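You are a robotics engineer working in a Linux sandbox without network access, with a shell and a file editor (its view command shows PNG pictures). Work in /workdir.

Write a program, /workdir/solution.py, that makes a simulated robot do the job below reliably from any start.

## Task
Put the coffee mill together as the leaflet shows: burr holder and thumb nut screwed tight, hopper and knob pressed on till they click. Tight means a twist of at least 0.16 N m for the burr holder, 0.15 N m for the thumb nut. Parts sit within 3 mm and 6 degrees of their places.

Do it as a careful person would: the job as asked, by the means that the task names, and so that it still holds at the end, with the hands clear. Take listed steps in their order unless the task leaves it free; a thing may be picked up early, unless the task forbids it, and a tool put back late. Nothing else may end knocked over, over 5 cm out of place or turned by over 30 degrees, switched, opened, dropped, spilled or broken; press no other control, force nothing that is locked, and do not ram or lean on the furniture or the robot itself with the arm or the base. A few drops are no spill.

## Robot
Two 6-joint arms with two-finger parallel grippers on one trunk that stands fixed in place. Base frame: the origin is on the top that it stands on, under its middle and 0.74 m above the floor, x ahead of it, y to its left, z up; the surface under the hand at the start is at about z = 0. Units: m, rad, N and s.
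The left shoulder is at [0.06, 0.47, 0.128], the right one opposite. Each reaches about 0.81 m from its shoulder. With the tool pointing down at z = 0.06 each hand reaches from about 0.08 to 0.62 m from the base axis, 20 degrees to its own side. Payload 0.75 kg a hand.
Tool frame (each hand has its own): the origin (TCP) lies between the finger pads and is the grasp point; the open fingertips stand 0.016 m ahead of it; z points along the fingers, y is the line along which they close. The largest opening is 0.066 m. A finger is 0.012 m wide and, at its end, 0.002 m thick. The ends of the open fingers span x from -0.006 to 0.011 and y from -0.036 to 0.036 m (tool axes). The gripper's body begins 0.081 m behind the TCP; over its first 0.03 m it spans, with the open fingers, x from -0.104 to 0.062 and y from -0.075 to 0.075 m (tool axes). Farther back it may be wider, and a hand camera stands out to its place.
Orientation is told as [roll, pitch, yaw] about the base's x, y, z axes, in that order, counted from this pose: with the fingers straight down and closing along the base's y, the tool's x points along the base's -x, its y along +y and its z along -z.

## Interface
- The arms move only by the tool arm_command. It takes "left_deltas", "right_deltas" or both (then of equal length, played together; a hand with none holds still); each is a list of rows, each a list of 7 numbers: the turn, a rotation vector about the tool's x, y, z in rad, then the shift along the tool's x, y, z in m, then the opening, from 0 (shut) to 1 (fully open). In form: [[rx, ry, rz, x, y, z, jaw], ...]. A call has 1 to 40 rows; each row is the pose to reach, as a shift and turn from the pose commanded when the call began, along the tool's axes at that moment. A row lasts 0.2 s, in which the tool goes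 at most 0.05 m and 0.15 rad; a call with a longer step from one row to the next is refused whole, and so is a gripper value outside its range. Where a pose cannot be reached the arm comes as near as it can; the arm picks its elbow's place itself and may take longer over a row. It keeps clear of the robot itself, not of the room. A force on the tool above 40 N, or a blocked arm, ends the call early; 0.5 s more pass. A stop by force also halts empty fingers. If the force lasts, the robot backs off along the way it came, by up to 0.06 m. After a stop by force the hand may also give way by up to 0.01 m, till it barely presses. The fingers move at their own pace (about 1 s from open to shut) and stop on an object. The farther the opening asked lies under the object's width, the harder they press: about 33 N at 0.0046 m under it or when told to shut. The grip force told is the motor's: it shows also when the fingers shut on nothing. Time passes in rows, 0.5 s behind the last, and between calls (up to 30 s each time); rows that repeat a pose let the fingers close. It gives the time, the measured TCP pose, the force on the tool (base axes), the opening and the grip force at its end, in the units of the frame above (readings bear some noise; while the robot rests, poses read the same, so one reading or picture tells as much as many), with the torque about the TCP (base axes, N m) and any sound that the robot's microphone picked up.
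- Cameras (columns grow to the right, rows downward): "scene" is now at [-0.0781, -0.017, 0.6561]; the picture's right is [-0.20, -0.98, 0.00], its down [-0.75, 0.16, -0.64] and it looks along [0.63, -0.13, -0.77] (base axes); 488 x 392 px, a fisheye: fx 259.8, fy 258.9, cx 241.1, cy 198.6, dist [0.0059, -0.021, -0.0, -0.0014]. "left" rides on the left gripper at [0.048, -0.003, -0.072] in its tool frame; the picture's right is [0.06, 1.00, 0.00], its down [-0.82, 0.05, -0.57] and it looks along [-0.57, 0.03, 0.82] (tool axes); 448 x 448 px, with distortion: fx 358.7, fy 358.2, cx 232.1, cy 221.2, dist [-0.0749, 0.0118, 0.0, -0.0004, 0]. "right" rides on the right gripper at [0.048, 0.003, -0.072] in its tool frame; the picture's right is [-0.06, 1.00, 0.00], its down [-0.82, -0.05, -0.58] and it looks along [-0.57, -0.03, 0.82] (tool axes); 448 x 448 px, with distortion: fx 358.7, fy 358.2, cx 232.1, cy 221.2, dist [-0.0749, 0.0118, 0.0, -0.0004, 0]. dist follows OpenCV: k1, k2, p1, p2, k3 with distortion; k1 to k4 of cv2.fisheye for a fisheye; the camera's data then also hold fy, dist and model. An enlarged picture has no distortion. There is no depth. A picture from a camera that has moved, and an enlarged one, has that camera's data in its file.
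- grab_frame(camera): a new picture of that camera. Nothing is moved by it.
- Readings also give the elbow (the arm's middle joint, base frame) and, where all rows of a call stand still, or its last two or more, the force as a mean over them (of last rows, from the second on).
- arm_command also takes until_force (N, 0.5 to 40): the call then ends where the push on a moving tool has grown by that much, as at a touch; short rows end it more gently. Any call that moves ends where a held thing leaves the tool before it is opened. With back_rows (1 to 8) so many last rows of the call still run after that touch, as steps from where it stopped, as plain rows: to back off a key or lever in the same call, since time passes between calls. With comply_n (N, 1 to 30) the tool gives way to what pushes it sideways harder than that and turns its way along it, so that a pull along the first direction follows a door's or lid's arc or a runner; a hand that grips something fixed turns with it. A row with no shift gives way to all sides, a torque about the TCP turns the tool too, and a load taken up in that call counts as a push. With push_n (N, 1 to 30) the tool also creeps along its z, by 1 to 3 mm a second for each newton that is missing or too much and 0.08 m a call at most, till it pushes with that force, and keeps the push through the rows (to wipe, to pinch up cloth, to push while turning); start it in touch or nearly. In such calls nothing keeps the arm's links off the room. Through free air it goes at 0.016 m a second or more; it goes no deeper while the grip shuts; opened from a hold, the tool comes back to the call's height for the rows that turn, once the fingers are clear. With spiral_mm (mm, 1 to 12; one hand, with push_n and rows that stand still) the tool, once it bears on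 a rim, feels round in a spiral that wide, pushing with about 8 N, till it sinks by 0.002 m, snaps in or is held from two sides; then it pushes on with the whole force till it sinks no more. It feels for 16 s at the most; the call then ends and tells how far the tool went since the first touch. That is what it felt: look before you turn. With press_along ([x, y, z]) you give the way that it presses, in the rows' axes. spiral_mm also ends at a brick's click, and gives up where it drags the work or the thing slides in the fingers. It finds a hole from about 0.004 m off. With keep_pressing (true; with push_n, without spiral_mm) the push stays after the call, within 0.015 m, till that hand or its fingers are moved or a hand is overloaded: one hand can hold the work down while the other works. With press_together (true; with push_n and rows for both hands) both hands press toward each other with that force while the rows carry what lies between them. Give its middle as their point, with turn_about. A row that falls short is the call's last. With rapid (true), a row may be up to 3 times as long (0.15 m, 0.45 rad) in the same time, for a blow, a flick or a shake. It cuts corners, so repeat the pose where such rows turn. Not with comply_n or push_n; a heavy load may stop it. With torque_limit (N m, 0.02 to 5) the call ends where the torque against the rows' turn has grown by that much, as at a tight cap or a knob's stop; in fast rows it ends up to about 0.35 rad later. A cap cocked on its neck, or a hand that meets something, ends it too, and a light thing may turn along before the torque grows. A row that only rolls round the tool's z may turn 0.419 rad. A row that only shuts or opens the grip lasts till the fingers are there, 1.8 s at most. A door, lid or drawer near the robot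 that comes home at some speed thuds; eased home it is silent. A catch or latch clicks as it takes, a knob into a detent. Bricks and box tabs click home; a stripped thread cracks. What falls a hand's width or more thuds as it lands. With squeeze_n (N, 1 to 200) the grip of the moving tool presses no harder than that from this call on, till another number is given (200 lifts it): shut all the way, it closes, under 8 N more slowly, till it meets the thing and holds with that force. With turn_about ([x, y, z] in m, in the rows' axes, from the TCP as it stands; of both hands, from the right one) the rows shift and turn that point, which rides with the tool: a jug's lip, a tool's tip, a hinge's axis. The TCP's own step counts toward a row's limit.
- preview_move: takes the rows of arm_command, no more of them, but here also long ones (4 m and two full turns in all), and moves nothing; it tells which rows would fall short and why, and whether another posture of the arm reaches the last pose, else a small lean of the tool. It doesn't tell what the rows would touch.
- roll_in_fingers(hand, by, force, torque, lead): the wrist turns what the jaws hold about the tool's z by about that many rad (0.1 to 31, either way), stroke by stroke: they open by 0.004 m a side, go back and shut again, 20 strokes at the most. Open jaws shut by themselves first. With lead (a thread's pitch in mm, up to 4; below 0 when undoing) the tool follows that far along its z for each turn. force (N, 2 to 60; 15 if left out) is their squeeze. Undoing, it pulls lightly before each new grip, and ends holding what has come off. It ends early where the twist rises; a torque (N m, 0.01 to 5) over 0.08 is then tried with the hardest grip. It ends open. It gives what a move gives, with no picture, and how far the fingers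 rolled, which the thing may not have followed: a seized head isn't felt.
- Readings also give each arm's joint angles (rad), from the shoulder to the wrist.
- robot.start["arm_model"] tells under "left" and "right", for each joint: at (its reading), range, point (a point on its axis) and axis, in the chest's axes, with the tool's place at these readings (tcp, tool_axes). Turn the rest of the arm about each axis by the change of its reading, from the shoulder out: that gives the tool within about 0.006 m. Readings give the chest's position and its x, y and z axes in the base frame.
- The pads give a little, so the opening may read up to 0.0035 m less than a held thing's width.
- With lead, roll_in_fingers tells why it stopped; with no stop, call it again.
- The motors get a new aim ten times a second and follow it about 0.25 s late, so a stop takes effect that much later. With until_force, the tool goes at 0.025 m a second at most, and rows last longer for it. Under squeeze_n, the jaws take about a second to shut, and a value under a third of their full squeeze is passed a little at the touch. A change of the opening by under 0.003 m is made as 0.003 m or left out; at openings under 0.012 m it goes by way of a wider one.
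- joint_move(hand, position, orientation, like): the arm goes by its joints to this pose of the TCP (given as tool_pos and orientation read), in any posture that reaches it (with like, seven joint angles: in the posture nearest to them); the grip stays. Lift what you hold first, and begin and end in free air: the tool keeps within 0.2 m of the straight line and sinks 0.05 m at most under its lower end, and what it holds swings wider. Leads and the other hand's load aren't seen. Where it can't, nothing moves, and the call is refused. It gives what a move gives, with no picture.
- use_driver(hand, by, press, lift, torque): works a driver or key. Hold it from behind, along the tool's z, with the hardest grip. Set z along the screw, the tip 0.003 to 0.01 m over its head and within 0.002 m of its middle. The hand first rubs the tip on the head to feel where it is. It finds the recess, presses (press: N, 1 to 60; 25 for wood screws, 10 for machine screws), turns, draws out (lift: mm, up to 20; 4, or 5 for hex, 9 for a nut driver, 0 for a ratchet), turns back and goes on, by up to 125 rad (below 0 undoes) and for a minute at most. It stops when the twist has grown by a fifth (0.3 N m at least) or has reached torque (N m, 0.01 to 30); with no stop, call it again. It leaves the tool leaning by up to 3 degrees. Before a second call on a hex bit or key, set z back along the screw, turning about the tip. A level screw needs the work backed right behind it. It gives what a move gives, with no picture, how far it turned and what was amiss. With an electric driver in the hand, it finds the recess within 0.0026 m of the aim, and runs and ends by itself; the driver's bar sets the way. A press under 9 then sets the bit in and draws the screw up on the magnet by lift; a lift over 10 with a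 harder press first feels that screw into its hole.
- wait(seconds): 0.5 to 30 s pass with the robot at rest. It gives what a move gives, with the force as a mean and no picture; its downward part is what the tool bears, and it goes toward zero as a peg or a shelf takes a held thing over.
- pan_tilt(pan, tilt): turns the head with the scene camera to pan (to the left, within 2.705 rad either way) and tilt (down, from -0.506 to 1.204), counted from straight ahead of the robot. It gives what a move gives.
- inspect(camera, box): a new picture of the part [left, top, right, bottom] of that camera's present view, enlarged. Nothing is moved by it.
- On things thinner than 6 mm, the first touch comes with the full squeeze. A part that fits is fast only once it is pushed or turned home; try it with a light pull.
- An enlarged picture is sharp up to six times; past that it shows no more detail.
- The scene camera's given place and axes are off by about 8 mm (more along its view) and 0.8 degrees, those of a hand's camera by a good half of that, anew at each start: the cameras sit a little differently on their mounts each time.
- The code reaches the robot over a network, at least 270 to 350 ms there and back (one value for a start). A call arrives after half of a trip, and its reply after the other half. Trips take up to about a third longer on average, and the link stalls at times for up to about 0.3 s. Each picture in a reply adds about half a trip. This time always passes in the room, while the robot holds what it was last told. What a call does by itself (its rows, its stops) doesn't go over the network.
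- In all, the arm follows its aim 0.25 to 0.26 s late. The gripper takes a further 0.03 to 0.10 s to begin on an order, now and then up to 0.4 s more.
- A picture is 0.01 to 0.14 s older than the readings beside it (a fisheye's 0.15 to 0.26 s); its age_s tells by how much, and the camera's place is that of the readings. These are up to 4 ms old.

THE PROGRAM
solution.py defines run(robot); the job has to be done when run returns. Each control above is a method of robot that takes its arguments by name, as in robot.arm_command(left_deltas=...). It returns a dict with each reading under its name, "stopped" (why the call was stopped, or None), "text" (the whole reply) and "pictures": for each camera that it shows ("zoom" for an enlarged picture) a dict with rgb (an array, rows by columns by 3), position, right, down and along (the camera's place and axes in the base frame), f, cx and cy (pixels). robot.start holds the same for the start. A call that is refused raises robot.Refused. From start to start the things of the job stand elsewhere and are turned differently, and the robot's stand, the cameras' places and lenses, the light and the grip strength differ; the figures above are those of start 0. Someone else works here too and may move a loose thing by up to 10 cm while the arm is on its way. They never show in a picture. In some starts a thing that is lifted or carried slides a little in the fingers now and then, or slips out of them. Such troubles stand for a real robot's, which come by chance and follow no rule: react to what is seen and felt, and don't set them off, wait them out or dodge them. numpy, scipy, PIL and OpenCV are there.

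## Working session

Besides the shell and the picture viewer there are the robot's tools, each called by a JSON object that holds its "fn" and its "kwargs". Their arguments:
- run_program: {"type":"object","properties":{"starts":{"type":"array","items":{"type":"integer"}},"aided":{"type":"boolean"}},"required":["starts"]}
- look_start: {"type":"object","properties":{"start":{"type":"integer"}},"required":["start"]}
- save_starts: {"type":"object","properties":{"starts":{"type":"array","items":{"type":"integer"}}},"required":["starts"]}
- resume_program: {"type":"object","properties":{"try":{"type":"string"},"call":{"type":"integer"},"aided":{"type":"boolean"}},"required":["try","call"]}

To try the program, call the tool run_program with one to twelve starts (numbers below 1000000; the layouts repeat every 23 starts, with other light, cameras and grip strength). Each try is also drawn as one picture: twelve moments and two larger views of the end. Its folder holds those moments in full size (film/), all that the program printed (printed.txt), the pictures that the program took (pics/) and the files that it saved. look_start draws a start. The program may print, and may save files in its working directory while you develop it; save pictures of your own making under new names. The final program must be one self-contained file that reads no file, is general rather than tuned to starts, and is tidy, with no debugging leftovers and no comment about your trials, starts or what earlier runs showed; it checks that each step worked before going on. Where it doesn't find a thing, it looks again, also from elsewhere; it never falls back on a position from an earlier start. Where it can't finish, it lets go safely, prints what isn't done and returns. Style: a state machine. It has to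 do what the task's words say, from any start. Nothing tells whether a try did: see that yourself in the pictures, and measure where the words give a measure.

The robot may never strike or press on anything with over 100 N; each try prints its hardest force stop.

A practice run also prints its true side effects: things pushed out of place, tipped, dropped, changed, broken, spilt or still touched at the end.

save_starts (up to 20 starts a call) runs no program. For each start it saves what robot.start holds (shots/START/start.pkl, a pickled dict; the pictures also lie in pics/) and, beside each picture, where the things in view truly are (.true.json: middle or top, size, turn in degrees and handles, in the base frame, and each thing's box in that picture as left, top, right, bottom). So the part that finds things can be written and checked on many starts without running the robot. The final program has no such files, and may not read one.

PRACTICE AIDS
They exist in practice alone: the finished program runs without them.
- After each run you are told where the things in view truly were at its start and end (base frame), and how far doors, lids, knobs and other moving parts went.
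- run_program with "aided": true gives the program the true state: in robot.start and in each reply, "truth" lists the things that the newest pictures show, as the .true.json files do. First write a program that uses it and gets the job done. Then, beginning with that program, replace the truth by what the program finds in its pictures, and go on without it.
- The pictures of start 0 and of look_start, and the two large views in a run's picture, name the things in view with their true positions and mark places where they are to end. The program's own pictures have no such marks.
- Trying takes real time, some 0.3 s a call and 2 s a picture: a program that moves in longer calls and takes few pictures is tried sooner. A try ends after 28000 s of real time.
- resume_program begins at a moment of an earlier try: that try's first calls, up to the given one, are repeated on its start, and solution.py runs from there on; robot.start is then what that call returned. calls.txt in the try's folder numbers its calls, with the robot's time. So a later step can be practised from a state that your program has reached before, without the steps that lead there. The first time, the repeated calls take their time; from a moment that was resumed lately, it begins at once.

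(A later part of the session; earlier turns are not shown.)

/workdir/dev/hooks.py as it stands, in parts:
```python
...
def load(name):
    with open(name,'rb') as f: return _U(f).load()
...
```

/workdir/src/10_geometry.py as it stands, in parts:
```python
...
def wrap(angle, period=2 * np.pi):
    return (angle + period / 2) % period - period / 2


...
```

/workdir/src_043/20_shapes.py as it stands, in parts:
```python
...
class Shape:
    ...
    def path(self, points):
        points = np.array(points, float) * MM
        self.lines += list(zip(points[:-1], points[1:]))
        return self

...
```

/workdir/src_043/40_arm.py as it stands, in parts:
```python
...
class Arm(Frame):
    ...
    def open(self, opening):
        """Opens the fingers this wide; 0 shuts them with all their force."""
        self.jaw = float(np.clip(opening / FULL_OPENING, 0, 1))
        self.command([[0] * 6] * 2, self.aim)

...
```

```bash
cd /workdir; cp -r src src_044; cp solution.py final_044.py
```

```text
(no output)
```

{"fn": "run_program", "kwargs": {"starts": [133,134,135,136,137,138,139,140,141,142,143,144]}}

```text
start 133: the program ran to its end; ended at 1424 s after 638 calls; force stops 0; side effects: none; picture: runs/044_start133/film.png
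truly, at the start (base frame, m): coffee mill jar middle [0.292, -0.074, 0.036], turned 53.0 degrees; mill spindle middle [0.365, -0.24, 0.045], turned 88.0 degrees; ring burr middle [0.377, 0.216, 0.015], turned 125.0 degrees; mill crank middle [0.276, -0.287, 0.017], turned -88.0 degrees; burr holder middle [0.297, 0.125, 0.019], turned 95.0 degrees; mill hopper middle [0.359, -0.33, 0.029], turned 88.0 degrees; thumb nut middle [0.387, 0.13, 0.013], turned 95.0 degrees; crank knob middle [0.287, 0.215, 0.021], turned 95.0 degrees; dish tray middle [0.335, 0.17, 0.006], turned -85.0 degrees; leaflet middle [0.557, 0.044, 0.133], turned -91.0 degrees; dish tray middle [0.318, -0.288, 0.006], turned -92.0 degrees; checked tea towel middle [0.309, 0.595, 0.021], its own corners [[0.298, 0.599, 0.001], [0.382, 0.661, 0.001], [0.266, 0.684, 0.001], [0.289, 0.428, 0.001]], 29% lying open
truly, at the end (base frame, m): coffee mill jar middle [0.163, 0.003, 0.036], turned -29.0 degrees; mill spindle middle [0.164, 0.004, 0.118], turned -95.0 degrees; ring burr middle [0.163, 0.003, 0.087], turned 122.0 degrees; mill crank middle [0.205, 0.004, 0.147], turned 1.0 degrees; burr holder middle [0.163, 0.003, 0.074], turned -58.0 degrees; mill hopper middle [0.163, 0.003, 0.102], turned 59.0 degrees; thumb nut middle [0.164, 0.003, 0.155], turned -119.0 degrees; crank knob middle [0.244, 0.005, 0.156], turned 137.0 degrees; dish tray middle [0.318, -0.288, 0.006], turned -92.0 degrees; dish tray middle [0.335, 0.17, 0.006], turned -85.0 degrees; checked tea towel middle [0.309, 0.595, 0.021], its own corners [[0.298, 0.599, 0.001], [0.382, 0.661, 0.001], [0.266, 0.684, 0.001], [0.289, 0.428, 0.001]], 29% lying open; leaflet middle [0.557, 0.044, 0.133], turned -91.0 degrees
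insert: the crank has left the right hand
The mill is put together.

start 134: the program ran to its end; ended at 1398 s after 660 calls; force stops 0; side effects: none; picture: runs/044_start134/film.png
truly, at the start (base frame, m): coffee mill jar middle [0.32, -0.167, 0.036], turned -94.0 degrees; mill spindle middle [0.392, -0.306, 0.045], turned 90.0 degrees; ring burr middle [0.39, 0.162, 0.015], turned 124.0 degrees; mill crank middle [0.305, -0.357, 0.017], turned -86.0 degrees; burr holder middle [0.309, 0.072, 0.019], turned 94.0 degrees; mill hopper middle [0.39, -0.396, 0.029], turned 90.0 degrees; thumb nut middle [0.399, 0.075, 0.013], turned 94.0 degrees; crank knob middle [0.3, 0.162, 0.021], turned 94.0 degrees; dish tray middle [0.348, 0.117, 0.006], turned -86.0 degrees; dish tray middle [0.347, -0.357, 0.006], turned -90.0 degrees; leaflet middle [0.603, -0.078, 0.133], turned -92.0 degrees; checked tea towel middle [0.309, 0.495, 0.021], its own corners [[0.298, 0.499, 0.001], [0.382, 0.561, 0.001], [0.266, 0.584, 0.001], [0.289, 0.328, 0.001]], 29% lying open
truly, at the end (base frame, m): coffee mill jar middle [0.16, 0.0, 0.036], turned -174.0 degrees; mill spindle middle [0.161, 0.0, 0.118], turned 174.0 degrees; ring burr middle [0.16, -0.001, 0.087], turned 114.0 degrees; mill crank middle [0.203, -0.001, 0.147], turned -1.0 degrees; burr holder middle [0.16, 0.0, 0.074], turned -66.0 degrees; mill hopper middle [0.16, 0.0, 0.102], turned 40.0 degrees; thumb nut middle [0.162, 0.0, 0.155], turned -121.0 degrees; crank knob middle [0.242, -0.001, 0.156], turned 138.0 degrees; dish tray middle [0.347, -0.357, 0.006], turned -90.0 degrees; checked tea towel middle [0.309, 0.495, 0.021], its own corners [[0.298, 0.499, 0.001], [0.382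, 0.561, 0.001], [0.266, 0.584, 0.001], [0.289, 0.328, 0.001]], 29% lying open; dish tray middle [0.348, 0.117, 0.006], turned -86.0 degrees; leaflet middle [0.603, -0.078, 0.133], turned -92.0 degrees
The mill is put together.

start 135: the program ran to its end; ended at 1422 s after 628 calls; force stops 0; side effects: none; picture: runs/044_start135/film.png
truly, at the start (base frame, m): coffee mill jar middle [0.28, -0.056, 0.036], turned 122.0 degrees; mill spindle middle [0.381, -0.263, 0.045], turned 76.0 degrees; ring burr middle [0.376, 0.207, 0.015], turned 142.0 degrees; mill crank middle [0.284, -0.291, 0.017], turned -100.0 degrees; burr holder middle [0.326, 0.097, 0.019], turned 112.0 degrees; mill hopper middle [0.356, -0.35, 0.029], turned 76.0 degrees; thumb nut middle [0.411, 0.127, 0.013], turned 112.0 degrees; crank knob middle [0.29, 0.179, 0.021], turned 112.0 degrees; dish tray middle [0.35, 0.152, 0.006], turned -68.0 degrees; leaflet middle [0.609, -0.052, 0.133], turned -84.0 degrees; dish tray middle [0.326, -0.301, 0.006], turned -104.0 degrees; checked tea towel middle [0.309, 0.545, 0.021], its own corners [[0.298, 0.549, 0.001], [0.382, 0.611, 0.001], [0.266, 0.634, 0.001], [0.289, 0.378, 0.001]], 29% lying open
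truly, at the end (base frame, m): coffee mill jar middle [0.166, 0.003, 0.036], turned 26.0 degrees; mill spindle middle [0.167, 0.003, 0.118], turned 174.0 degrees; ring burr middle [0.167, 0.003, 0.087], turned 105.0 degrees; mill crank middle [0.209, 0.003, 0.146], turned 0.0 degrees; burr holder middle [0.166, 0.003, 0.074], turned -74.0 degrees; mill hopper middle [0.166, 0.003, 0.102], turned 65.0 degrees; thumb nut middle [0.168, 0.003, 0.156], turned -30.0 degrees; crank knob middle [0.248, 0.003, 0.155], turned 160.0 degrees; dish tray middle [0.325, -0.301, 0.006], turned -104.0 degrees; dish tray middle [0.35, 0.152, 0.006], turned -68.0 degrees; checked tea towel middle [0.309, 0.545, 0.021], its own corners [[0.298, 0.549, 0.001], [0.382, 0.611, 0.001], [0.266, 0.634, 0.001], [0.289, 0.378, 0.001]], 29% lying open; leaflet middle [0.609, -0.052, 0.133], turned -84.0 degrees
pick: not in its place any more: ring
The mill is put together.

start 136: the program ran to its end; ended at 1275 s after 597 calls; force stops 0; side effects: none; picture: runs/044_start136/film.png
truly, at the start (base frame, m): coffee mill jar middle [0.32, -0.117, 0.036], turned -73.0 degrees; mill spindle middle [0.388, -0.323, 0.045], turned 69.0 degrees; ring burr middle [0.359, 0.144, 0.015], turned 135.0 degrees; mill crank middle [0.289, -0.34, 0.017], turned -107.0 degrees; burr holder middle [0.296, 0.04, 0.019], turned 105.0 degrees; mill hopper middle [0.354, -0.407, 0.029], turned 69.0 degrees; thumb nut middle [0.384, 0.06, 0.013], turned 105.0 degrees; crank knob middle [0.27, 0.126, 0.021], turned 105.0 degrees; dish tray middle [0.326, 0.092, 0.006], turned -75.0 degrees; leaflet middle [0.591, -0.063, 0.133], turned -91.0 degrees; dish tray middle [0.329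, -0.354, 0.006], turned -111.0 degrees; checked tea towel middle [0.309, 0.495, 0.021], its own corners [[0.298, 0.499, 0.001], [0.382, 0.561, 0.001], [0.266, 0.584, 0.001], [0.289, 0.328, 0.001]], 29% lying open
truly, at the end (base frame, m): coffee mill jar middle [0.167, 0.001, 0.036], turned -178.0 degrees; mill spindle middle [0.168, 0.001, 0.118], turned -180.0 degrees; ring burr middle [0.167, 0.001, 0.087], turned 112.0 degrees; mill crank middle [0.209, 0.005, 0.146], turned 6.0 degrees; burr holder middle [0.167, 0.001, 0.074], turned -67.0 degrees; mill hopper middle [0.167, 0.001, 0.102], turned 47.0 degrees; thumb nut middle [0.169, 0.001, 0.156], turned 156.0 degrees; crank knob middle [0.249, 0.01, 0.155], turned 143.0 degrees; dish tray middle [0.329, -0.354, 0.006], turned -111.0 degrees; checked tea towel middle [0.309, 0.495, 0.021], its own corners [[0.298, 0.499, 0.001], [0.382, 0.561, 0.001], [0.266, 0.584, 0.001], [0.289, 0.328, 0.001]], 29% lying open; dish tray middle [0.326, 0.092, 0.006], turned -75.0 degrees; leaflet middle [0.591, -0.063, 0.133], turned -91.0 degrees
The mill is put together.

start 137: the program ran to its end; ended at 1278 s after 571 calls; force stops 0; side effects: none; picture: runs/044_start137/film.png
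truly, at the start (base frame, m): coffee mill jar middle [0.311, -0.199, 0.036], turned -137.0 degrees; mill spindle middle [0.374, -0.405, 0.045], turned 98.0 degrees; ring burr middle [0.374, 0.031, 0.015], turned 109.0 degrees; mill crank middle [0.294, -0.467, 0.017], turned -78.0 degrees; burr holder middle [0.273, -0.034, 0.019], turned 79.0 degrees; mill hopper middle [0.383, -0.495, 0.029], turned 98.0 degrees; thumb nut middle [0.36, -0.055, 0.013], turned 79.0 degrees; crank knob middle [0.287, 0.054, 0.021], turned 79.0 degrees; dish tray middle [0.322, -0.002, 0.006], turned -101.0 degrees; leaflet middle [0.58, -0.112, 0.133], turned -99.0 degrees; dish tray middle [0.336, -0.461, 0.006], turned -82.0 degrees; checked tea towel middle [0.309, 0.395, 0.021], its own corners [[0.298, 0.399, 0.001], [0.382, 0.461, 0.001], [0.266, 0.484, 0.001], [0.289, 0.228, 0.001]], 29% lying open
truly, at the end (base frame, m): coffee mill jar middle [0.155, -0.002, 0.036], turned 163.0 degrees; mill spindle middle [0.156, -0.002, 0.118], turned -96.0 degrees; ring burr middle [0.155, -0.002, 0.087], turned -172.0 degrees; mill crank middle [0.198, -0.002, 0.146], turned 0.0 degrees; burr holder middle [0.155, -0.002, 0.074], turned -172.0 degrees; mill hopper middle [0.155, -0.002, 0.102], turned 136.0 degrees; thumb nut middle [0.157, -0.002, 0.156], turned -150.0 degrees; crank knob middle [0.237, -0.003, 0.155], turned 66.0 degrees; checked tea towel middle [0.309, 0.395, 0.021], its own corners [[0.298, 0.399, 0.001], [0.382, 0.461, 0.001], [0.266, 0.484, 0.001], [0.289, 0.228, 0.001]], 29% lying open; dish tray middle [0.336, -0.461, 0.006], turned -82.0 degrees; leaflet middle [0.58, -0.112, 0.133], turned -99.0 degrees; dish tray middle [0.322, -0.002, 0.006],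 turned -101.0 degrees
The mill is put together.

start 138: the program ran to its end; ended at 1234 s after 578 calls; force stops 0; side effects: none; picture: runs/044_start138/film.png
truly, at the start (base frame, m): coffee mill jar middle [0.342, -0.188, 0.036], turned 24.0 degrees; mill spindle middle [0.369, -0.361, 0.045], turned 81.0 degrees; ring burr middle [0.379, 0.129, 0.015], turned 122.0 degrees; mill crank middle [0.275, -0.397, 0.017], turned -95.0 degrees; burr holder middle [0.296, 0.041, 0.019], turned 92.0 degrees; mill hopper middle [0.352, -0.449, 0.029], turned 81.0 degrees; thumb nut middle [0.386, 0.042, 0.013], turned 92.0 degrees; crank knob middle [0.289, 0.131, 0.021], turned 92.0 degrees; dish tray middle [0.336, 0.085, 0.006], turned -88.0 degrees; leaflet middle [0.59, -0.186, 0.133], turned -80.0 degrees; dish tray middle [0.317, -0.403, 0.006], turned -99.0 degrees; checked tea towel middle [0.309, 0.495, 0.021], its own corners [[0.298, 0.499, 0.001], [0.382, 0.561, 0.001], [0.266, 0.584, 0.001], [0.289, 0.328, 0.001]], 29% lying open
truly, at the end (base frame, m): coffee mill jar middle [0.172, 0.003, 0.036], turned -56.0 degrees; mill spindle middle [0.173, 0.004, 0.118], turned -97.0 degrees; ring burr middle [0.172, 0.003, 0.087], turned 108.0 degrees; mill crank middle [0.215, 0.003, 0.147], turned -1.0 degrees; burr holder middle [0.172, 0.003, 0.074], turned -72.0 degrees; mill hopper middle [0.172, 0.003, 0.102], turned 77.0 degrees; thumb nut middle [0.174, 0.003, 0.156], turned 149.0 degrees; crank knob middle [0.254, 0.002, 0.155], turned 138.0 degrees; dish tray middle [0.317, -0.403, 0.006], turned -99.0 degrees; checked tea towel middle [0.309, 0.495, 0.021], its own corners [[0.298, 0.499, 0.001], [0.382, 0.561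, 0.001], [0.266, 0.584, 0.001], [0.289, 0.328, 0.001]], 29% lying open; leaflet middle [0.59, -0.186, 0.133], turned -80.0 degrees; dish tray middle [0.336, 0.085, 0.006], turned -88.0 degrees
The mill is put together.

start 139: the program ran to its end; ended at 1465 s after 737 calls; force stops 0; side effects: none; picture: runs/044_start139/film.png
truly, at the start (base frame, m): coffee mill jar middle [0.334, -0.287, 0.036], turned 151.0 degrees; mill spindle middle [0.359, -0.43, 0.045], turned 104.0 degrees; ring burr middle [0.382, 0.025, 0.015], turned 110.0 degrees; mill crank middle [0.287, -0.5, 0.017], turned -72.0 degrees; burr holder middle [0.282, -0.043, 0.019], turned 80.0 degrees; mill hopper middle [0.378, -0.518, 0.029], turned 104.0 degrees; thumb nut middle [0.371, -0.061, 0.013], turned 80.0 degrees; crank knob middle [0.294, 0.046, 0.021], turned 80.0 degrees; checked tea towel middle [0.309, 0.395, 0.021], its own corners [[0.298, 0.399, 0.001], [0.382, 0.461, 0.001], [0.266, 0.484, 0.001], [0.289, 0.228, 0.001]], 29% lying open; leaflet middle [0.579, -0.344, 0.133], turned -92.0 degrees; dish tray middle [0.327, -0.489, 0.006], turned -76.0 degrees
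truly, at the end (base frame, m): coffee mill jar middle [0.147, 0.002, 0.036], turned 80.0 degrees; mill spindle middle [0.148, 0.003, 0.118], turned 84.0 degrees; ring burr middle [0.146, 0.002, 0.087], turned -168.0 degrees; mill crank middle [0.189, 0.003, 0.146], turned 0.0 degrees; burr holder middle [0.147, 0.002, 0.074], turned -168.0 degrees; mill hopper middle [0.147, 0.002, 0.102], turned 137.0 degrees; thumb nut middle [0.149, 0.003, 0.156], turned -120.0 degrees; crank knob middle [0.229, 0.003, 0.155], turned -174.0 degrees; checked tea towel middle [0.309, 0.395, 0.021], its own corners [[0.298, 0.399, 0.001], [0.382, 0.461, 0.001], [0.266, 0.484, 0.001], [0.289, 0.228, 0.001]], 29% lying open; leaflet middle [0.579, -0.344, 0.133], turned -92.0 degrees; dish tray middle [0.327, -0.489, 0.006], turned -76.0 degrees; dish tray middle [0.331, -0.008, 0.006], turned -100.0 degrees
insert: the hopper does not go in
The mill is put together.

start 140: the program ran to its end; ended at 1382 s after 643 calls; force stops 0; side effects: none; picture: runs/044_start140/film.png
truly, at the start (base frame, m): coffee mill jar middle [0.294, -0.132, 0.036], turned 67.0 degrees; mill spindle middle [0.403, -0.272, 0.045], turned 73.0 degrees; ring burr middle [0.372, 0.181, 0.015], turned 142.0 degrees; mill crank middle [0.305, -0.294, 0.017], turned -103.0 degrees; burr holder middle [0.323, 0.071, 0.019], turned 112.0 degrees; mill hopper middle [0.373, -0.357, 0.029], turned 73.0 degrees; thumb nut middle [0.407, 0.102, 0.013], turned 112.0 degrees; crank knob middle [0.286, 0.153, 0.021], turned 112.0 degrees; dish tray middle [0.346, 0.125, 0.006], turned -68.0 degrees; dish tray middle [0.345, -0.306, 0.006], turned -107.0 degrees; leaflet middle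 [0.592, -0.2, 0.133], turned -86.0 degrees; checked tea towel middle [0.309, 0.544, 0.021], its own corners [[0.298, 0.549, 0.001], [0.382, 0.611, 0.001], [0.266, 0.634, 0.001], [0.289, 0.378, 0.001]], 29% lying open
truly, at the end (base frame, m): coffee mill jar middle [0.164, 0.002, 0.036], turned -44.0 degrees; mill spindle middle [0.165, 0.002, 0.118], turned 175.0 degrees; ring burr middle [0.164, 0.002, 0.087], turned 172.0 degrees; mill crank middle [0.206, 0.002, 0.146], turned 0.0 degrees; burr holder middle [0.164, 0.002, 0.074], turned -8.0 degrees; mill hopper middle [0.164, 0.002, 0.102], turned 64.0 degrees; thumb nut middle [0.166, 0.002, 0.156], turned 150.0 degrees; crank knob middle [0.246, 0.003, 0.155], turned -145.0 degrees; dish tray middle [0.345, -0.306, 0.006], turned -107.0 degrees; dish tray middle [0.346, 0.125, 0.006], turned -68.0 degrees; leaflet middle [0.592, -0.2, 0.133], turned -86.0 degrees; checked tea towel middle [0.309, 0.544, 0.021], its own corners [[0.298, 0.549, 0.001], [0.382, 0.611, 0.001], [0.266, 0.634, 0.001], [0.289, 0.378, 0.001]], 29% lying open
The mill is put together.

start 141: the program ran to its end; ended at 1373 s after 670 calls; force stops 0; side effects: none; picture: runs/044_start141/film.png
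truly, at the start (base frame, m): coffee mill jar middle [0.296, -0.022, 0.036], turned 143.0 degrees; mill spindle middle [0.377, -0.165, 0.045], turned 84.0 degrees; ring burr middle [0.376, 0.209, 0.015], turned 117.0 degrees; mill crank middle [0.286, -0.207, 0.017], turned -92.0 degrees; burr holder middle [0.285, 0.129, 0.019], turned 87.0 degrees; mill hopper middle [0.366, -0.254, 0.029], turned 84.0 degrees; thumb nut middle [0.375, 0.122, 0.013], turned 87.0 degrees; crank knob middle [0.286, 0.219, 0.021], turned 87.0 degrees; dish tray middle [0.329, 0.169, 0.006], turned -93.0 degrees; leaflet middle [0.559, 0.021, 0.133], turned -96.0 degrees; dish tray middle [0.328, -0.211, 0.006], turned -96.0 degrees; checked tea towel middle [0.309, 0.595, 0.021], its own corners [[0.298, 0.599, 0.001], [0.382, 0.661, 0.001], [0.266, 0.684, 0.001], [0.289, 0.428, 0.001]], 29% lying open
truly, at the end (base frame, m): coffee mill jar middle [0.168, 0.003, 0.036], turned 65.0 degrees; mill spindle middle [0.169, 0.004, 0.118], turned 176.0 degrees; ring burr middle [0.167, 0.004, 0.087], turned 123.0 degrees; mill crank middle [0.211, 0.004, 0.146], turned 1.0 degrees; burr holder middle [0.168, 0.003, 0.074], turned -57.0 degrees; mill hopper middle [0.168, 0.003, 0.102], turned 40.0 degrees; thumb nut middle [0.17, 0.003, 0.156], turned 127.0 degrees; crank knob middle [0.25, 0.005, 0.155], turned 145.0 degrees; dish tray middle [0.328, -0.211, 0.006], turned -96.0 degrees; dish tray middle [0.329, 0.169, 0.006], turned -93.0 degrees; checked tea towel middle [0.309, 0.595, 0.021], its own corners [[0.298, 0.599, 0.001], [0.382, 0.661, 0.001], [0.266, 0.684, 0.001], [0.289, 0.428, 0.001]], 29% lying open; leaflet middle [0.559, 0.021, 0.133], turned -96.0 degrees
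The mill is put together.

start 142: the program ran to its end; ended at 1416 s after 689 calls; force stops 0; side effects: none; picture: runs/044_start142/film.png
truly, at the start (base frame, m): coffee mill jar middle [0.364, -0.103, 0.036], turned 170.0 degrees; mill spindle middle [0.383, -0.355, 0.045], turned 76.0 degrees; ring burr middle [0.367, 0.166, 0.015], turned 118.0 degrees; mill crank middle [0.287, -0.384, 0.017], turned -100.0 degrees; burr holder middle [0.278, 0.085, 0.019], turned 88.0 degrees; mill hopper middle [0.359, -0.442, 0.029], turned 76.0 degrees; thumb nut middle [0.368, 0.079, 0.013], turned 88.0 degrees; crank knob middle [0.278, 0.175, 0.021], turned 88.0 degrees; dish tray middle [0.321, 0.126, 0.006], turned -92.0 degrees; leaflet middle [0.573, -0.087, 0.133], turned -93.0 degrees; checked tea towel middle [0.309, 0.495, 0.021], its own corners [[0.298, 0.499, 0.001], [0.382, 0.561, 0.001], [0.266, 0.584, 0.001], [0.289, 0.328, 0.001]], 29% lying open; dish tray middle [0.328, -0.393, 0.006], turned -104.0 degrees
truly, at the end (base frame, m): coffee mill jar middle [0.163, 0.004, 0.036], turned 60.0 degrees; mill spindle middle [0.164, 0.004, 0.118], turned 174.0 degrees; ring burr middle [0.163, 0.004, 0.087], turned 79.0 degrees; mill crank middle [0.206, 0.004, 0.147], turned 0.0 degrees; burr holder middle [0.163, 0.004, 0.074], turned -101.0 degrees; mill hopper middle [0.163, 0.004, 0.102], turned 85.0 degrees; thumb nut middle [0.165, 0.003, 0.156], turned 150.0 degrees; crank knob middle [0.245, 0.004, 0.155], turned 142.0 degrees; dish tray middle [0.328, -0.393, 0.006], turned -104.0 degrees; dish tray middle [0.321, 0.126, 0.006], turned -92.0 degrees; checked tea towel middle [0.309, 0.495, 0.021], its own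 corners [[0.298, 0.499, 0.001], [0.382, 0.561, 0.001], [0.266, 0.584, 0.001], [0.289, 0.328, 0.001]], 29% lying open; leaflet middle [0.573, -0.087, 0.133], turned -93.0 degrees
The mill is put together.

start 143: the program ran to its end; ended at 1348 s after 616 calls; force stops 0; side effects: none; picture: runs/044_start143/film.png
truly, at the start (base frame, m): coffee mill jar middle [0.294, -0.104, 0.036], turned 131.0 degrees; mill spindle middle [0.374, -0.308, 0.045], turned 85.0 degrees; ring burr middle [0.36, 0.145, 0.015], turned 131.0 degrees; mill crank middle [0.282, -0.35, 0.017], turned -91.0 degrees; burr holder middle [0.29, 0.046, 0.019], turned 101.0 degrees; mill hopper middle [0.362, -0.397, 0.029], turned 85.0 degrees; thumb nut middle [0.379, 0.06, 0.013], turned 101.0 degrees; crank knob middle [0.271, 0.134, 0.021], turned 101.0 degrees; dish tray middle [0.324, 0.095, 0.006], turned -79.0 degrees; leaflet middle [0.556, -0.09, 0.133], turned -94.0 degrees; dish tray middle [0.324, -0.353, 0.006], turned -95.0 degrees; checked tea towel middle [0.309, 0.495, 0.021], its own corners [[0.298, 0.499, 0.001], [0.382, 0.561, 0.001], [0.266, 0.584, 0.001], [0.289, 0.328, 0.001]], 29% lying open
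truly, at the end (base frame, m): coffee mill jar middle [0.155, -0.002, 0.036], turned 57.0 degrees; mill spindle middle [0.156, -0.001, 0.118], turned -95.0 degrees; ring burr middle [0.155, -0.002, 0.087], turned 130.0 degrees; mill crank middle [0.197, -0.001, 0.146], turned 1.0 degrees; burr holder middle [0.155, -0.002, 0.074], turned -50.0 degrees; mill hopper middle [0.155, -0.002, 0.102], turned 74.0 degrees; thumb nut middle [0.157, -0.002, 0.156], turned 153.0 degrees; crank knob middle [0.237, 0.0, 0.155], turned 149.0 degrees; dish tray middle [0.324, -0.353, 0.006], turned -95.0 degrees; checked tea towel middle [0.309, 0.495, 0.021], its own corners [[0.298, 0.499, 0.001], [0.382, 0.561, 0.001], [0.266, 0.584, 0.001], [0.289, 0.328, 0.001]], 29% lying open; dish tray middle [0.324, 0.095, 0.006], turned -79.0 degrees; leaflet middle [0.556, -0.09, 0.133], turned -94.0 degrees
The mill is put together.

start 144: the program ran to its end; ended at 1377 s after 648 calls; force stops 0; side effects: none; picture: runs/044_start144/film.png
truly, at the start (base frame, m): coffee mill jar middle [0.334, -0.191, 0.036], turned 137.0 degrees; mill spindle middle [0.374, -0.401, 0.045], turned 101.0 degrees; ring burr middle [0.363, 0.026, 0.015], turned 93.0 degrees; mill crank middle [0.299, -0.468, 0.017], turned -75.0 degrees; burr holder middle [0.247, -0.01, 0.019], turned 63.0 degrees; mill hopper middle [0.389, -0.49, 0.029], turned 101.0 degrees; thumb nut middle [0.326, -0.053, 0.013], turned 63.0 degrees; crank knob middle [0.285, 0.072, 0.021], turned 63.0 degrees; dish tray middle [0.304, 0.009, 0.006], turned -117.0 degrees; leaflet middle [0.575, -0.32, 0.133], turned -88.0 degrees; dish tray middle [0.34, -0.459, 0.006], turned -79.0 degrees
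truly, at the end (base frame, m): coffee mill jar middle [0.151, 0.0, 0.036], turned 1.0 degrees; mill spindle middle [0.152, 0.0, 0.118], turned 84.0 degrees; ring burr middle [0.151, 0.0, 0.087], turned 143.0 degrees; mill crank middle [0.194, 0.0, 0.146], turned -1.0 degrees; burr holder middle [0.151, 0.0, 0.074], turned 143.0 degrees; mill hopper middle [0.151, 0.0, 0.102], turned 49.0 degrees; thumb nut middle [0.153, 0.0, 0.156], turned -121.0 degrees; crank knob middle [0.233, -0.001, 0.155], turned 148.0 degrees; checked tea towel middle [0.309, 0.444, 0.021], its own corners [[0.298, 0.449, 0.001], [0.382, 0.511, 0.001], [0.266, 0.534, 0.001], [0.289, 0.278, 0.001]], 29% lying open; dish tray middle [0.34, -0.459, 0.006], turned -79.0 degrees; leaflet middle [0.575, -0.32, 0.133], turned -88.0 degrees; dish tray middle [0.304, 0.009, 0.006], turned -117.0 degrees
The mill is put together.
```

```bash
cd /workdir; ls runs/044_start133; head -c 1500 runs/044_start133/calls.txt; echo; grep -il "snap\|torque" runs/044_start133/*.txt; cat shots/0/pics/*scene.true.json | head -c 1500; ls runs/044_start133/film; ls runs/044_start133/pics | tail -4
```

```text
calls.txt
film
film.png
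pics
printed.txt
solution.py
1 0.9 s joint_move
2 2.0 s joint_move
3 5.6 s arm_command
4 9.9 s arm_command
5 11.2 s pan_tilt
6 11.6 s grab_frame
7 12.1 s grab_frame
8 12.5 s inspect
9 13.0 s inspect
10 29.7 s inspect
11 30.1 s inspect
12 30.6 s inspect
13 31.1 s inspect
14 31.6 s inspect
15 32.0 s inspect
16 32.5 s inspect
17 33.0 s inspect
18 42.5 s grab_frame
19 46.9 s arm_command
20 47.2 s inspect
21 52.9 s arm_command
22 53.3 s inspect
23 60.9 s arm_command
24 61.2 s inspect
25 67.6 s arm_command
26 68.0 s grab_frame
27 71.9 s arm_command
28 72.2 s inspect
29 77.9 s arm_command
30 78.2 s inspect
31 86.2 s arm_command
32 86.6 s grab_frame
33 92.5 s arm_command
34 97.1 s arm_command
35 101.5 s arm_command
36 101.8 s grab_frame
37 105.7 s arm_command
38 107.8 s arm_command
39 108.1 s inspect
40 110.6 s arm_command
41 110.9 s grab_frame
42 112.9 s arm_command
43 114.6 s arm_command
44 116.2 s arm_command
45 116.5 s grab_frame
46 121.9 s arm_command
47 122.2 s inspect
48 124.9 s grab_frame
49 127.2 s arm_command
50 128.8 s arm_command
51 130.4 s arm_command
52 132.1 s arm_command
53 132.4 s inspect
54 133.6 s grab_frame
55 135.7 s arm_command
56 137.3 s arm_command
57 137.7 s inspect
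58 138.8 s grab_frame
59 141.0 s arm_command
60 141.3 s inspect
61 143.7 s arm_command
62 144.0 s inspect
63 146.3 s arm_command
64 147.8 s arm_command
65 149.8 s arm_command
66 150.1 s inspect
67 151.1 s inspect
68 157.3 s arm_command
69 161.7 s arm_command
70 162.1 s grab_frame
71 165.2 s arm_command
72 167.2 s arm_command

{"time_s": 0.0, "things": [{"name": "coffee mill jar", "centre": [0.342, -0.188, 0.036], "size": [0.06, 0.06, 0.072], "yaw": 24.0, "tilt": 0, "foot_top_z": [0.0, 0.072], "box": [258, 203, 279, 230]}, {"name": "mill spindle", "centre": [0.369, -0.361, 0.045], "size": [0.025, 0.025, 0.083], "yaw": 81.0, "tilt": 0, "foot_top_z": [0.004, 0.087], "box": [313, 188, 322, 209]}, {"name": "ring burr", "centre": [0.379, 0.129, 0.015], "size": [0.049, 0.039, 0.022], "yaw": 122.0, "tilt": 0, "foot_top_z": [0.004, 0.026], "box": [156, 219, 172, 234]}, {"name": "mill crank", "centre": [0.275, -0.397, 0.017], "size": [0.1, 0.022, 0.026], "yaw": -95.0, "tilt": 0, "foot_top_z": [0.004, 0.03], "box": [322, 219, 352, 231]}, {"name": "burr holder", "centre": [0.296, 0.041, 0.019], "size": [0.058, 0.058, 0.029], "yaw": 92.0, "tilt": 0, "foot_top_z": [0.004, 0.033], "box": [185, 234, 205, 257]}, {"name": "mill hopper", "centre": [0.352, -0.449, 0.029], "size": [0.058, 0.058, 0.05], "yaw": 81.0, "tilt": 0, "foot_top_z": [0.004, 0.054], "box": [333, 189, 354, 212]}, {"name": "thumb nut", "centre": [0.386, 0.042, 0.013], "size": [0.024, 0.024, 0.018], "yaw": 92.0, "tilt": 0, "foot_top_z": [0.004, 0.022], "box": [188, 217, 196, 226]}, {"name": "crank knob", "centre": [0.289, 0.131, 0.021], "size": [0.028, 0.028, 0.033], "yaw": 92.0, "tilt": 0, "foot_top_z": [0.004, 0.037], "box": [158, 245, 169, 258]}, {"name": "dish tray", "centre": [0.336, 0.085, 0.006], "size": [0.18, 0.18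, 0.012], "yaw": -88.0, "t00_0s.png
01_43s.png
02_93s.png
03_157s.png
04_229s.png
05_330s.png
06_462s.png
07_651s.png
08_878s.png
09_1083s.png
10_1267s.png
11_1424s.png
691_zoom.json
691_zoom.png
692_zoom.json
692_zoom.png
```

```bash
cd /workdir; cat dev/lib.py; cat > dev/t_play.py <<'EOF'
exec(open('/workdir/dev/lib.py').read())
import sys
for f in sorted(glob.glob(f'/workdir/runs/{sys.argv[1]}/views/v*.pkl')):
    b,v,png,tr=load(f)
    if 'crank' in tr and 'spindle' in tr:
        c,s=tr['crank'],tr['spindle']
        print(os.path.basename(f),c['yaw'],s['yaw'],round(wrap(c['yaw']-s['yaw'],90),1),c['centre'],s['centre'],tr.get('nut',{}).get('yaw'),tr.get('nut',{}).get('centre'))
EOF
python3 dev/t_play.py 043_start2 | tail -80
```

```text
import glob,pickle,json,sys
exec(''.join(open(f).read() for f in sorted(glob.glob('/workdir/src/[1-8]*.py'))),globals())
exec(open('/workdir/dev/hooks.py').read(),globals())
v138_r_hopper-spindle-crank.pkl -158.0 22.0 0.0 [0.123, -0.011, 0.163] [0.161, 0.003, 0.118] 112.0 [0.407, 0.102, 0.013]
v139_l_hopper-spindle-crank.pkl -158.0 22.0 0.0 [0.122, -0.012, 0.163] [0.161, 0.002, 0.118] 112.0 [0.407, 0.102, 0.013]
v140_r_hopper-spindle-crank.pkl -158.0 22.0 0.0 [0.122, -0.012, 0.163] [0.161, 0.002, 0.118] 112.0 [0.407, 0.102, 0.013]
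v141_l_hopper-spindle-crank.pkl -158.0 22.0 0.0 [0.123, -0.012, 0.162] [0.161, 0.002, 0.118] 112.0 [0.407, 0.102, 0.013]
v142_r_hopper-spindle-crank.pkl -158.0 22.0 0.0 [0.123, -0.012, 0.162] [0.161, 0.002, 0.118] 112.0 [0.407, 0.102, 0.013]
v143_l_hopper-spindle-crank.pkl -157.0 22.0 1.0 [0.123, -0.012, 0.162] [0.161, 0.002, 0.118] 112.0 [0.407, 0.102, 0.013]
v144_r_hopper-spindle-crank.pkl -157.0 22.0 1.0 [0.123, -0.012, 0.162] [0.161, 0.002, 0.118] 112.0 [0.407, 0.102, 0.013]
v145_l_hopper-spindle-crank.pkl -158.0 22.0 0.0 [0.123, -0.012, 0.158] [0.161, 0.002, 0.118] 112.0 [0.407, 0.102, 0.013]
v146_l_hopper-spindle-crank.pkl -158.0 22.0 0.0 [0.122, -0.012, 0.152] [0.161, 0.003, 0.118] 112.0 [0.407, 0.102, 0.013]
v147_l_hopper-spindle-crank.pkl -158.0 22.0 0.0 [0.122, -0.013, 0.147] [0.161, 0.002, 0.118] 112.0 [0.407, 0.102, 0.013]
v148_l_hopper-spindle-crank.pkl -159.0 21.0 0.0 [0.121, -0.013, 0.143] [0.16, 0.002, 0.118] 112.0 [0.407, 0.102, 0.013]
v149_r_hopper-spindle-crank.pkl -159.0 21.0 0.0 [0.121, -0.013, 0.143] [0.16, 0.002, 0.118] 112.0 [0.407, 0.102, 0.013]
v150_l_crank.pkl -159.0 21.0 0.0 [0.121, -0.013, 0.143] [0.16, 0.002, 0.118] 112.0 [0.407, 0.102, 0.013]
v151_l_crank.pkl -159.0 21.0 0.0 [0.121, -0.013, 0.143] [0.16, 0.002, 0.118] 112.0 [0.407, 0.102, 0.013]
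v152_r_hopper-crank.pkl -102.0 78.0 0.0 [0.152, -0.04, 0.143] [0.161, 0.001, 0.118] 112.0 [0.407, 0.102, 0.013]
v153_l_hopper-crank.pkl -102.0 78.0 0.0 [0.152, -0.04, 0.143] [0.161, 0.001, 0.118] 112.0 [0.407, 0.102, 0.013]
v154_l_nut-knob.pkl -102.0 78.0 0.0 [0.152, -0.04, 0.143] [0.161, 0.001, 0.118] 112.0 [0.407, 0.102, 0.013]
v155_l_nut.pkl -102.0 78.0 0.0 [0.152, -0.04, 0.143] [0.161, 0.001, 0.118] 112.0 [0.407, 0.102, 0.013]
v156_l_nut.pkl -102.0 78.0 0.0 [0.152, -0.04, 0.143] [0.161, 0.001, 0.118] 112.0 [0.407, 0.102, 0.013]
v157_l_nut.pkl -102.0 78.0 0.0 [0.152, -0.04, 0.143] [0.161, 0.001, 0.118] 112.0 [0.407, 0.102, 0.013]
v158_r_hopper-crank-spindle-nut.pkl -102.0 78.0 0.0 [0.152, -0.04, 0.143] [0.161, 0.001, 0.118] 144.0 [0.157, 0.001, 0.183]
v159_l_hopper-crank-spindle-nut.pkl -102.0 78.0 0.0 [0.152, -0.04, 0.143] [0.161, 0.001, 0.118] 144.0 [0.157, 0.001, 0.183]
v160_r_hopper-crank-spindle-nut.pkl -102.0 78.0 0.0 [0.152, -0.04, 0.143] [0.161, 0.001, 0.118] 144.0 [0.159, 0.0, 0.171]
v161_l_hopper-crank-spindle-nut.pkl -102.0 78.0 0.0 [0.152, -0.04, 0.143] [0.161, 0.001, 0.118] 144.0 [0.159, 0.0, 0.171]
v162_r_hopper-crank-spindle-nut.pkl -102.0 78.0 0.0 [0.152, -0.04, 0.143] [0.161, 0.001, 0.118] 145.0 [0.16, 0.0, 0.171]
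v163_l_hopper-crank-spindle-nut.pkl -102.0 78.0 0.0 [0.152, -0.04, 0.143] [0.161, 0.001, 0.118] 145.0 [0.16, 0.0, 0.171]
v164_r_hopper-crank-spindle-nut.pkl -102.0 78.0 0.0 [0.151, -0.04, 0.143] [0.16, 0.001, 0.118] 145.0 [0.16, 0.0, 0.166]
v165_r_hopper-crank-spindle-nut.pkl -103.0 77.0 0.0 [0.151, -0.039, 0.143] [0.161, 0.002, 0.118] 145.0 [0.16, 0.001, 0.162]
v166_r_hopper-crank-spindle-nut.pkl -103.0 77.0 0.0 [0.152, -0.04, 0.143] [0.161, 0.001, 0.118] 145.0 [0.161, 0.0, 0.162]
v167_l_hopper-crank-spindle-nut.pkl -103.0 77.0 0.0 [0.152, -0.04, 0.143] [0.161, 0.001, 0.118] 145.0 [0.161, 0.0, 0.162]
v168_r_hopper-crank.pkl -103.0 77.0 0.0 [0.152, -0.04, 0.143] [0.161, 0.001, 0.118] 145.0 [0.161, 0.0, 0.162]
v169_r_hopper-crank.pkl -103.0 77.0 0.0 [0.152, -0.04, 0.143] [0.161, 0.001, 0.118] 145.0 [0.161, 0.0, 0.162]
v170_r_hopper-crank.pkl -103.0 77.0 0.0 [0.152, -0.04, 0.143] [0.161, 0.001, 0.118] 145.0 [0.161, 0.0, 0.162]
v171_r_hopper-crank.pkl -103.0 77.0 0.0 [0.152, -0.04, 0.143] [0.161, 0.001, 0.118] 145.0 [0.161, 0.0, 0.162]
v172_l_nut.pkl -103.0 77.0 0.0 [0.152, -0.04, 0.143] [0.161, 0.001, 0.118] 145.0 [0.161, 0.0, 0.162]
v173_l_nut.pkl -103.0 77.0 0.0 [0.152, -0.04, 0.143] [0.161, 0.001, 0.118] 145.0 [0.161, 0.0, 0.162]
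v174_r_hopper-crank-spindle-nut.pkl -110.0 70.0 0.0 [0.147, -0.039, 0.143] [0.161, 0.001, 0.118] -173.0 [0.161, 0.0, 0.161]
v175_l_hopper-crank-spindle-nut.pkl -110.0 70.0 0.0 [0.147, -0.039, 0.143] [0.161, 0.001, 0.118] -173.0 [0.161, 0.0, 0.161]
v176_r_hopper-crank-spindle-nut.pkl -110.0 70.0 0.0 [0.147, -0.039, 0.143] [0.161, 0.001, 0.118] -131.0 [0.161, 0.0, 0.16]
v177_l_hopper-crank-spindle-nut.pkl -110.0 70.0 0.0 [0.147, -0.039, 0.143] [0.161, 0.001, 0.118] -131.0 [0.161, 0.0, 0.16]
v178_r_hopper-crank-spindle-nut.pkl -108.0 72.0 0.0 [0.148, -0.04, 0.143] [0.161, 0.001, 0.118] -86.0 [0.16, -0.001, 0.159]
v179_l_hopper-crank-spindle-nut.pkl -108.0 72.0 0.0 [0.148, -0.04, 0.143] [0.161, 0.001, 0.118] -86.0 [0.16, -0.001, 0.159]
v180_r_hopper-crank-spindle-nut.pkl -110.0 70.0 0.0 [0.147, -0.039, 0.144] [0.161, 0.0, 0.118] -47.0 [0.16, 0.0, 0.158]
v181_l_hopper-crank-spindle-nut.pkl -110.0 70.0 0.0 [0.147, -0.039, 0.144] [0.161, 0.0, 0.118] -47.0 [0.16, 0.0, 0.158]
v182_r_hopper-crank-spindle-nut.pkl -110.0 70.0 0.0 [0.147, -0.039, 0.143] [0.161, 0.0, 0.118] -2.0 [0.161, 0.0, 0.157]
v183_l_hopper-crank-spindle-nut.pkl -110.0 70.0 0.0 [0.147, -0.039, 0.143] [0.161, 0.0, 0.118] -2.0 [0.161, 0.0, 0.157]
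v184_r_hopper-crank-spindle-nut.pkl -110.0 68.0 2.0 [0.147, -0.039, 0.145] [0.161, 0.0, 0.118] 40.0 [0.16, -0.001, 0.156]
v185_l_hopper-crank-spindle-nut.pkl -110.0 68.0 2.0 [0.147, -0.039, 0.145] [0.161, 0.0, 0.118] 40.0 [0.16, -0.001, 0.156]
v186_r_hopper-crank-spindle-nut.pkl -110.0 64.0 6.0 [0.147, -0.039, 0.147] [0.161, 0.0, 0.118] 83.0 [0.161, -0.001, 0.156]
v187_l_hopper-crank-spindle-nut.pkl -110.0 64.0 6.0 [0.147, -0.039, 0.147] [0.161, 0.0, 0.118] 83.0 [0.161, -0.001, 0.156]
v188_r_hopper-crank-spindle-nut.pkl -112.0 62.0 6.0 [0.146, -0.039, 0.147] [0.162, 0.0, 0.118] 37.0 [0.162, -0.001, 0.156]
v189_l_hopper-crank-spindle-nut.pkl -112.0 62.0 6.0 [0.146, -0.039, 0.147] [0.162, 0.0, 0.118] 38.0 [0.162, -0.001, 0.156]
v190_r_hopper-crank-spindle-nut.pkl -116.0 58.0 6.0 [0.145, -0.037, 0.146] [0.163, 0.0, 0.118] 34.0 [0.163, -0.001, 0.156]
v191_l_hopper-crank-spindle-nut.pkl -116.0 58.0 6.0 [0.145, -0.037, 0.146] [0.163, 0.0, 0.118] 34.0 [0.163, -0.001, 0.156]
v192_l_nut.pkl -116.0 58.0 6.0 [0.145, -0.037, 0.146] [0.163, 0.0, 0.118] 34.0 [0.163, -0.001, 0.156]
v193_l_nut.pkl -116.0 58.0 6.0 [0.145, -0.037, 0.146] [0.163, 0.0, 0.118] 34.0 [0.163, -0.001, 0.156]
v194_r_hopper-crank.pkl 0.0 175.0 5.0 [0.203, 0.001, 0.147] [0.162, 0.0, 0.118] 150.0 [0.163, 0.001, 0.156]
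v195_l_hopper-crank.pkl 0.0 175.0 5.0 [0.203, 0.001, 0.147] [0.162, 0.0, 0.118] 150.0 [0.163, 0.001, 0.156]
v196_l_knob.pkl 0.0 175.0 5.0 [0.203, 0.001, 0.147] [0.162, 0.0, 0.118] 150.0 [0.163, 0.001, 0.156]
v197_l_knob.pkl 0.0 175.0 5.0 [0.203, 0.001, 0.147] [0.162, 0.0, 0.118] 150.0 [0.163, 0.001, 0.156]
v198_l_knob.pkl 0.0 175.0 5.0 [0.203, 0.001, 0.147] [0.162, 0.0, 0.118] 150.0 [0.163, 0.001, 0.156]
v199_l_knob.pkl 0.0 175.0 5.0 [0.203, 0.001, 0.147] [0.162, 0.0, 0.118] 150.0 [0.163, 0.001, 0.156]
v200_r_crank-knob.pkl 0.0 175.0 5.0 [0.203, 0.001, 0.147] [0.162, 0.0, 0.118] 150.0 [0.163, 0.001, 0.156]
v201_l_crank-knob.pkl 0.0 175.0 5.0 [0.203, 0.001, 0.147] [0.162, 0.0, 0.118] 150.0 [0.163, 0.001, 0.156]
v202_r_crank-knob.pkl 0.0 175.0 5.0 [0.203, 0.001, 0.147] [0.162, 0.0, 0.118] 150.0 [0.163, 0.001, 0.156]
v203_l_crank-knob.pkl 0.0 175.0 5.0 [0.203, 0.001, 0.147] [0.162, 0.0, 0.118] 150.0 [0.163, 0.001, 0.156]
v204_r_crank-knob.pkl 0.0 175.0 5.0 [0.203, 0.001, 0.147] [0.162, 0.0, 0.118] 150.0 [0.163, 0.001, 0.156]
v205_r_crank-knob.pkl 0.0 174.0 6.0 [0.203, 0.001, 0.147] [0.162, 0.0, 0.118] 150.0 [0.163, 0.001, 0.156]
v206_r_crank-knob.pkl 0.0 174.0 6.0 [0.203, 0.0, 0.147] [0.162, 0.0, 0.118] 150.0 [0.163, 0.0, 0.156]
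v207_r_crank-knob.pkl -1.0 173.0 6.0 [0.203, 0.0, 0.147] [0.162, 0.001, 0.118] 149.0 [0.162, 0.001, 0.156]
v208_r_crank-knob.pkl -1.0 174.0 5.0 [0.203, 0.0, 0.147] [0.162, 0.0, 0.118] 149.0 [0.163, 0.0, 0.156]
v209_l_crank-knob.pkl -1.0 174.0 5.0 [0.203, 0.0, 0.147] [0.162, 0.0, 0.118] 149.0 [0.163, 0.0, 0.156]
v210_r_crank-knob.pkl -1.0 174.0 5.0 [0.203, 0.0, 0.147] [0.162, 0.0, 0.118] 149.0 [0.163, 0.0, 0.156]
v211_r_crank-knob.pkl -1.0 174.0 5.0 [0.203, 0.0, 0.147] [0.162, 0.0, 0.118] 149.0 [0.163, 0.0, 0.156]
v212_r_crank-knob.pkl -1.0 174.0 5.0 [0.203, 0.0, 0.147] [0.162, 0.0, 0.118] 149.0 [0.163, 0.0, 0.156]
v213_r_crank-knob.pkl -1.0 174.0 5.0 [0.203, 0.0, 0.147] [0.162, 0.0, 0.118] 149.0 [0.163, 0.0, 0.156]
v214_r_crank-knob.pkl 0.0 174.0 6.0 [0.203, 0.001, 0.147] [0.162, 0.001, 0.118] 150.0 [0.163, 0.001, 0.156]
v215_l_crank-knob.pkl 0.0 174.0 6.0 [0.203, 0.001, 0.147] [0.162, 0.001, 0.118] 150.0 [0.163, 0.001, 0.156]
v216_r_hopper-holder-crank-nut-knob.pkl 0.0 174.0 6.0 [0.203, 0.001, 0.147] [0.162, 0.001, 0.118] 150.0 [0.163, 0.001, 0.156]
v217_l_hopper-holder-crank-nut-knob.pkl 0.0 174.0 6.0 [0.203, 0.001, 0.147] [0.162, 0.001, 0.118] 150.0 [0.163, 0.001, 0.156]
```

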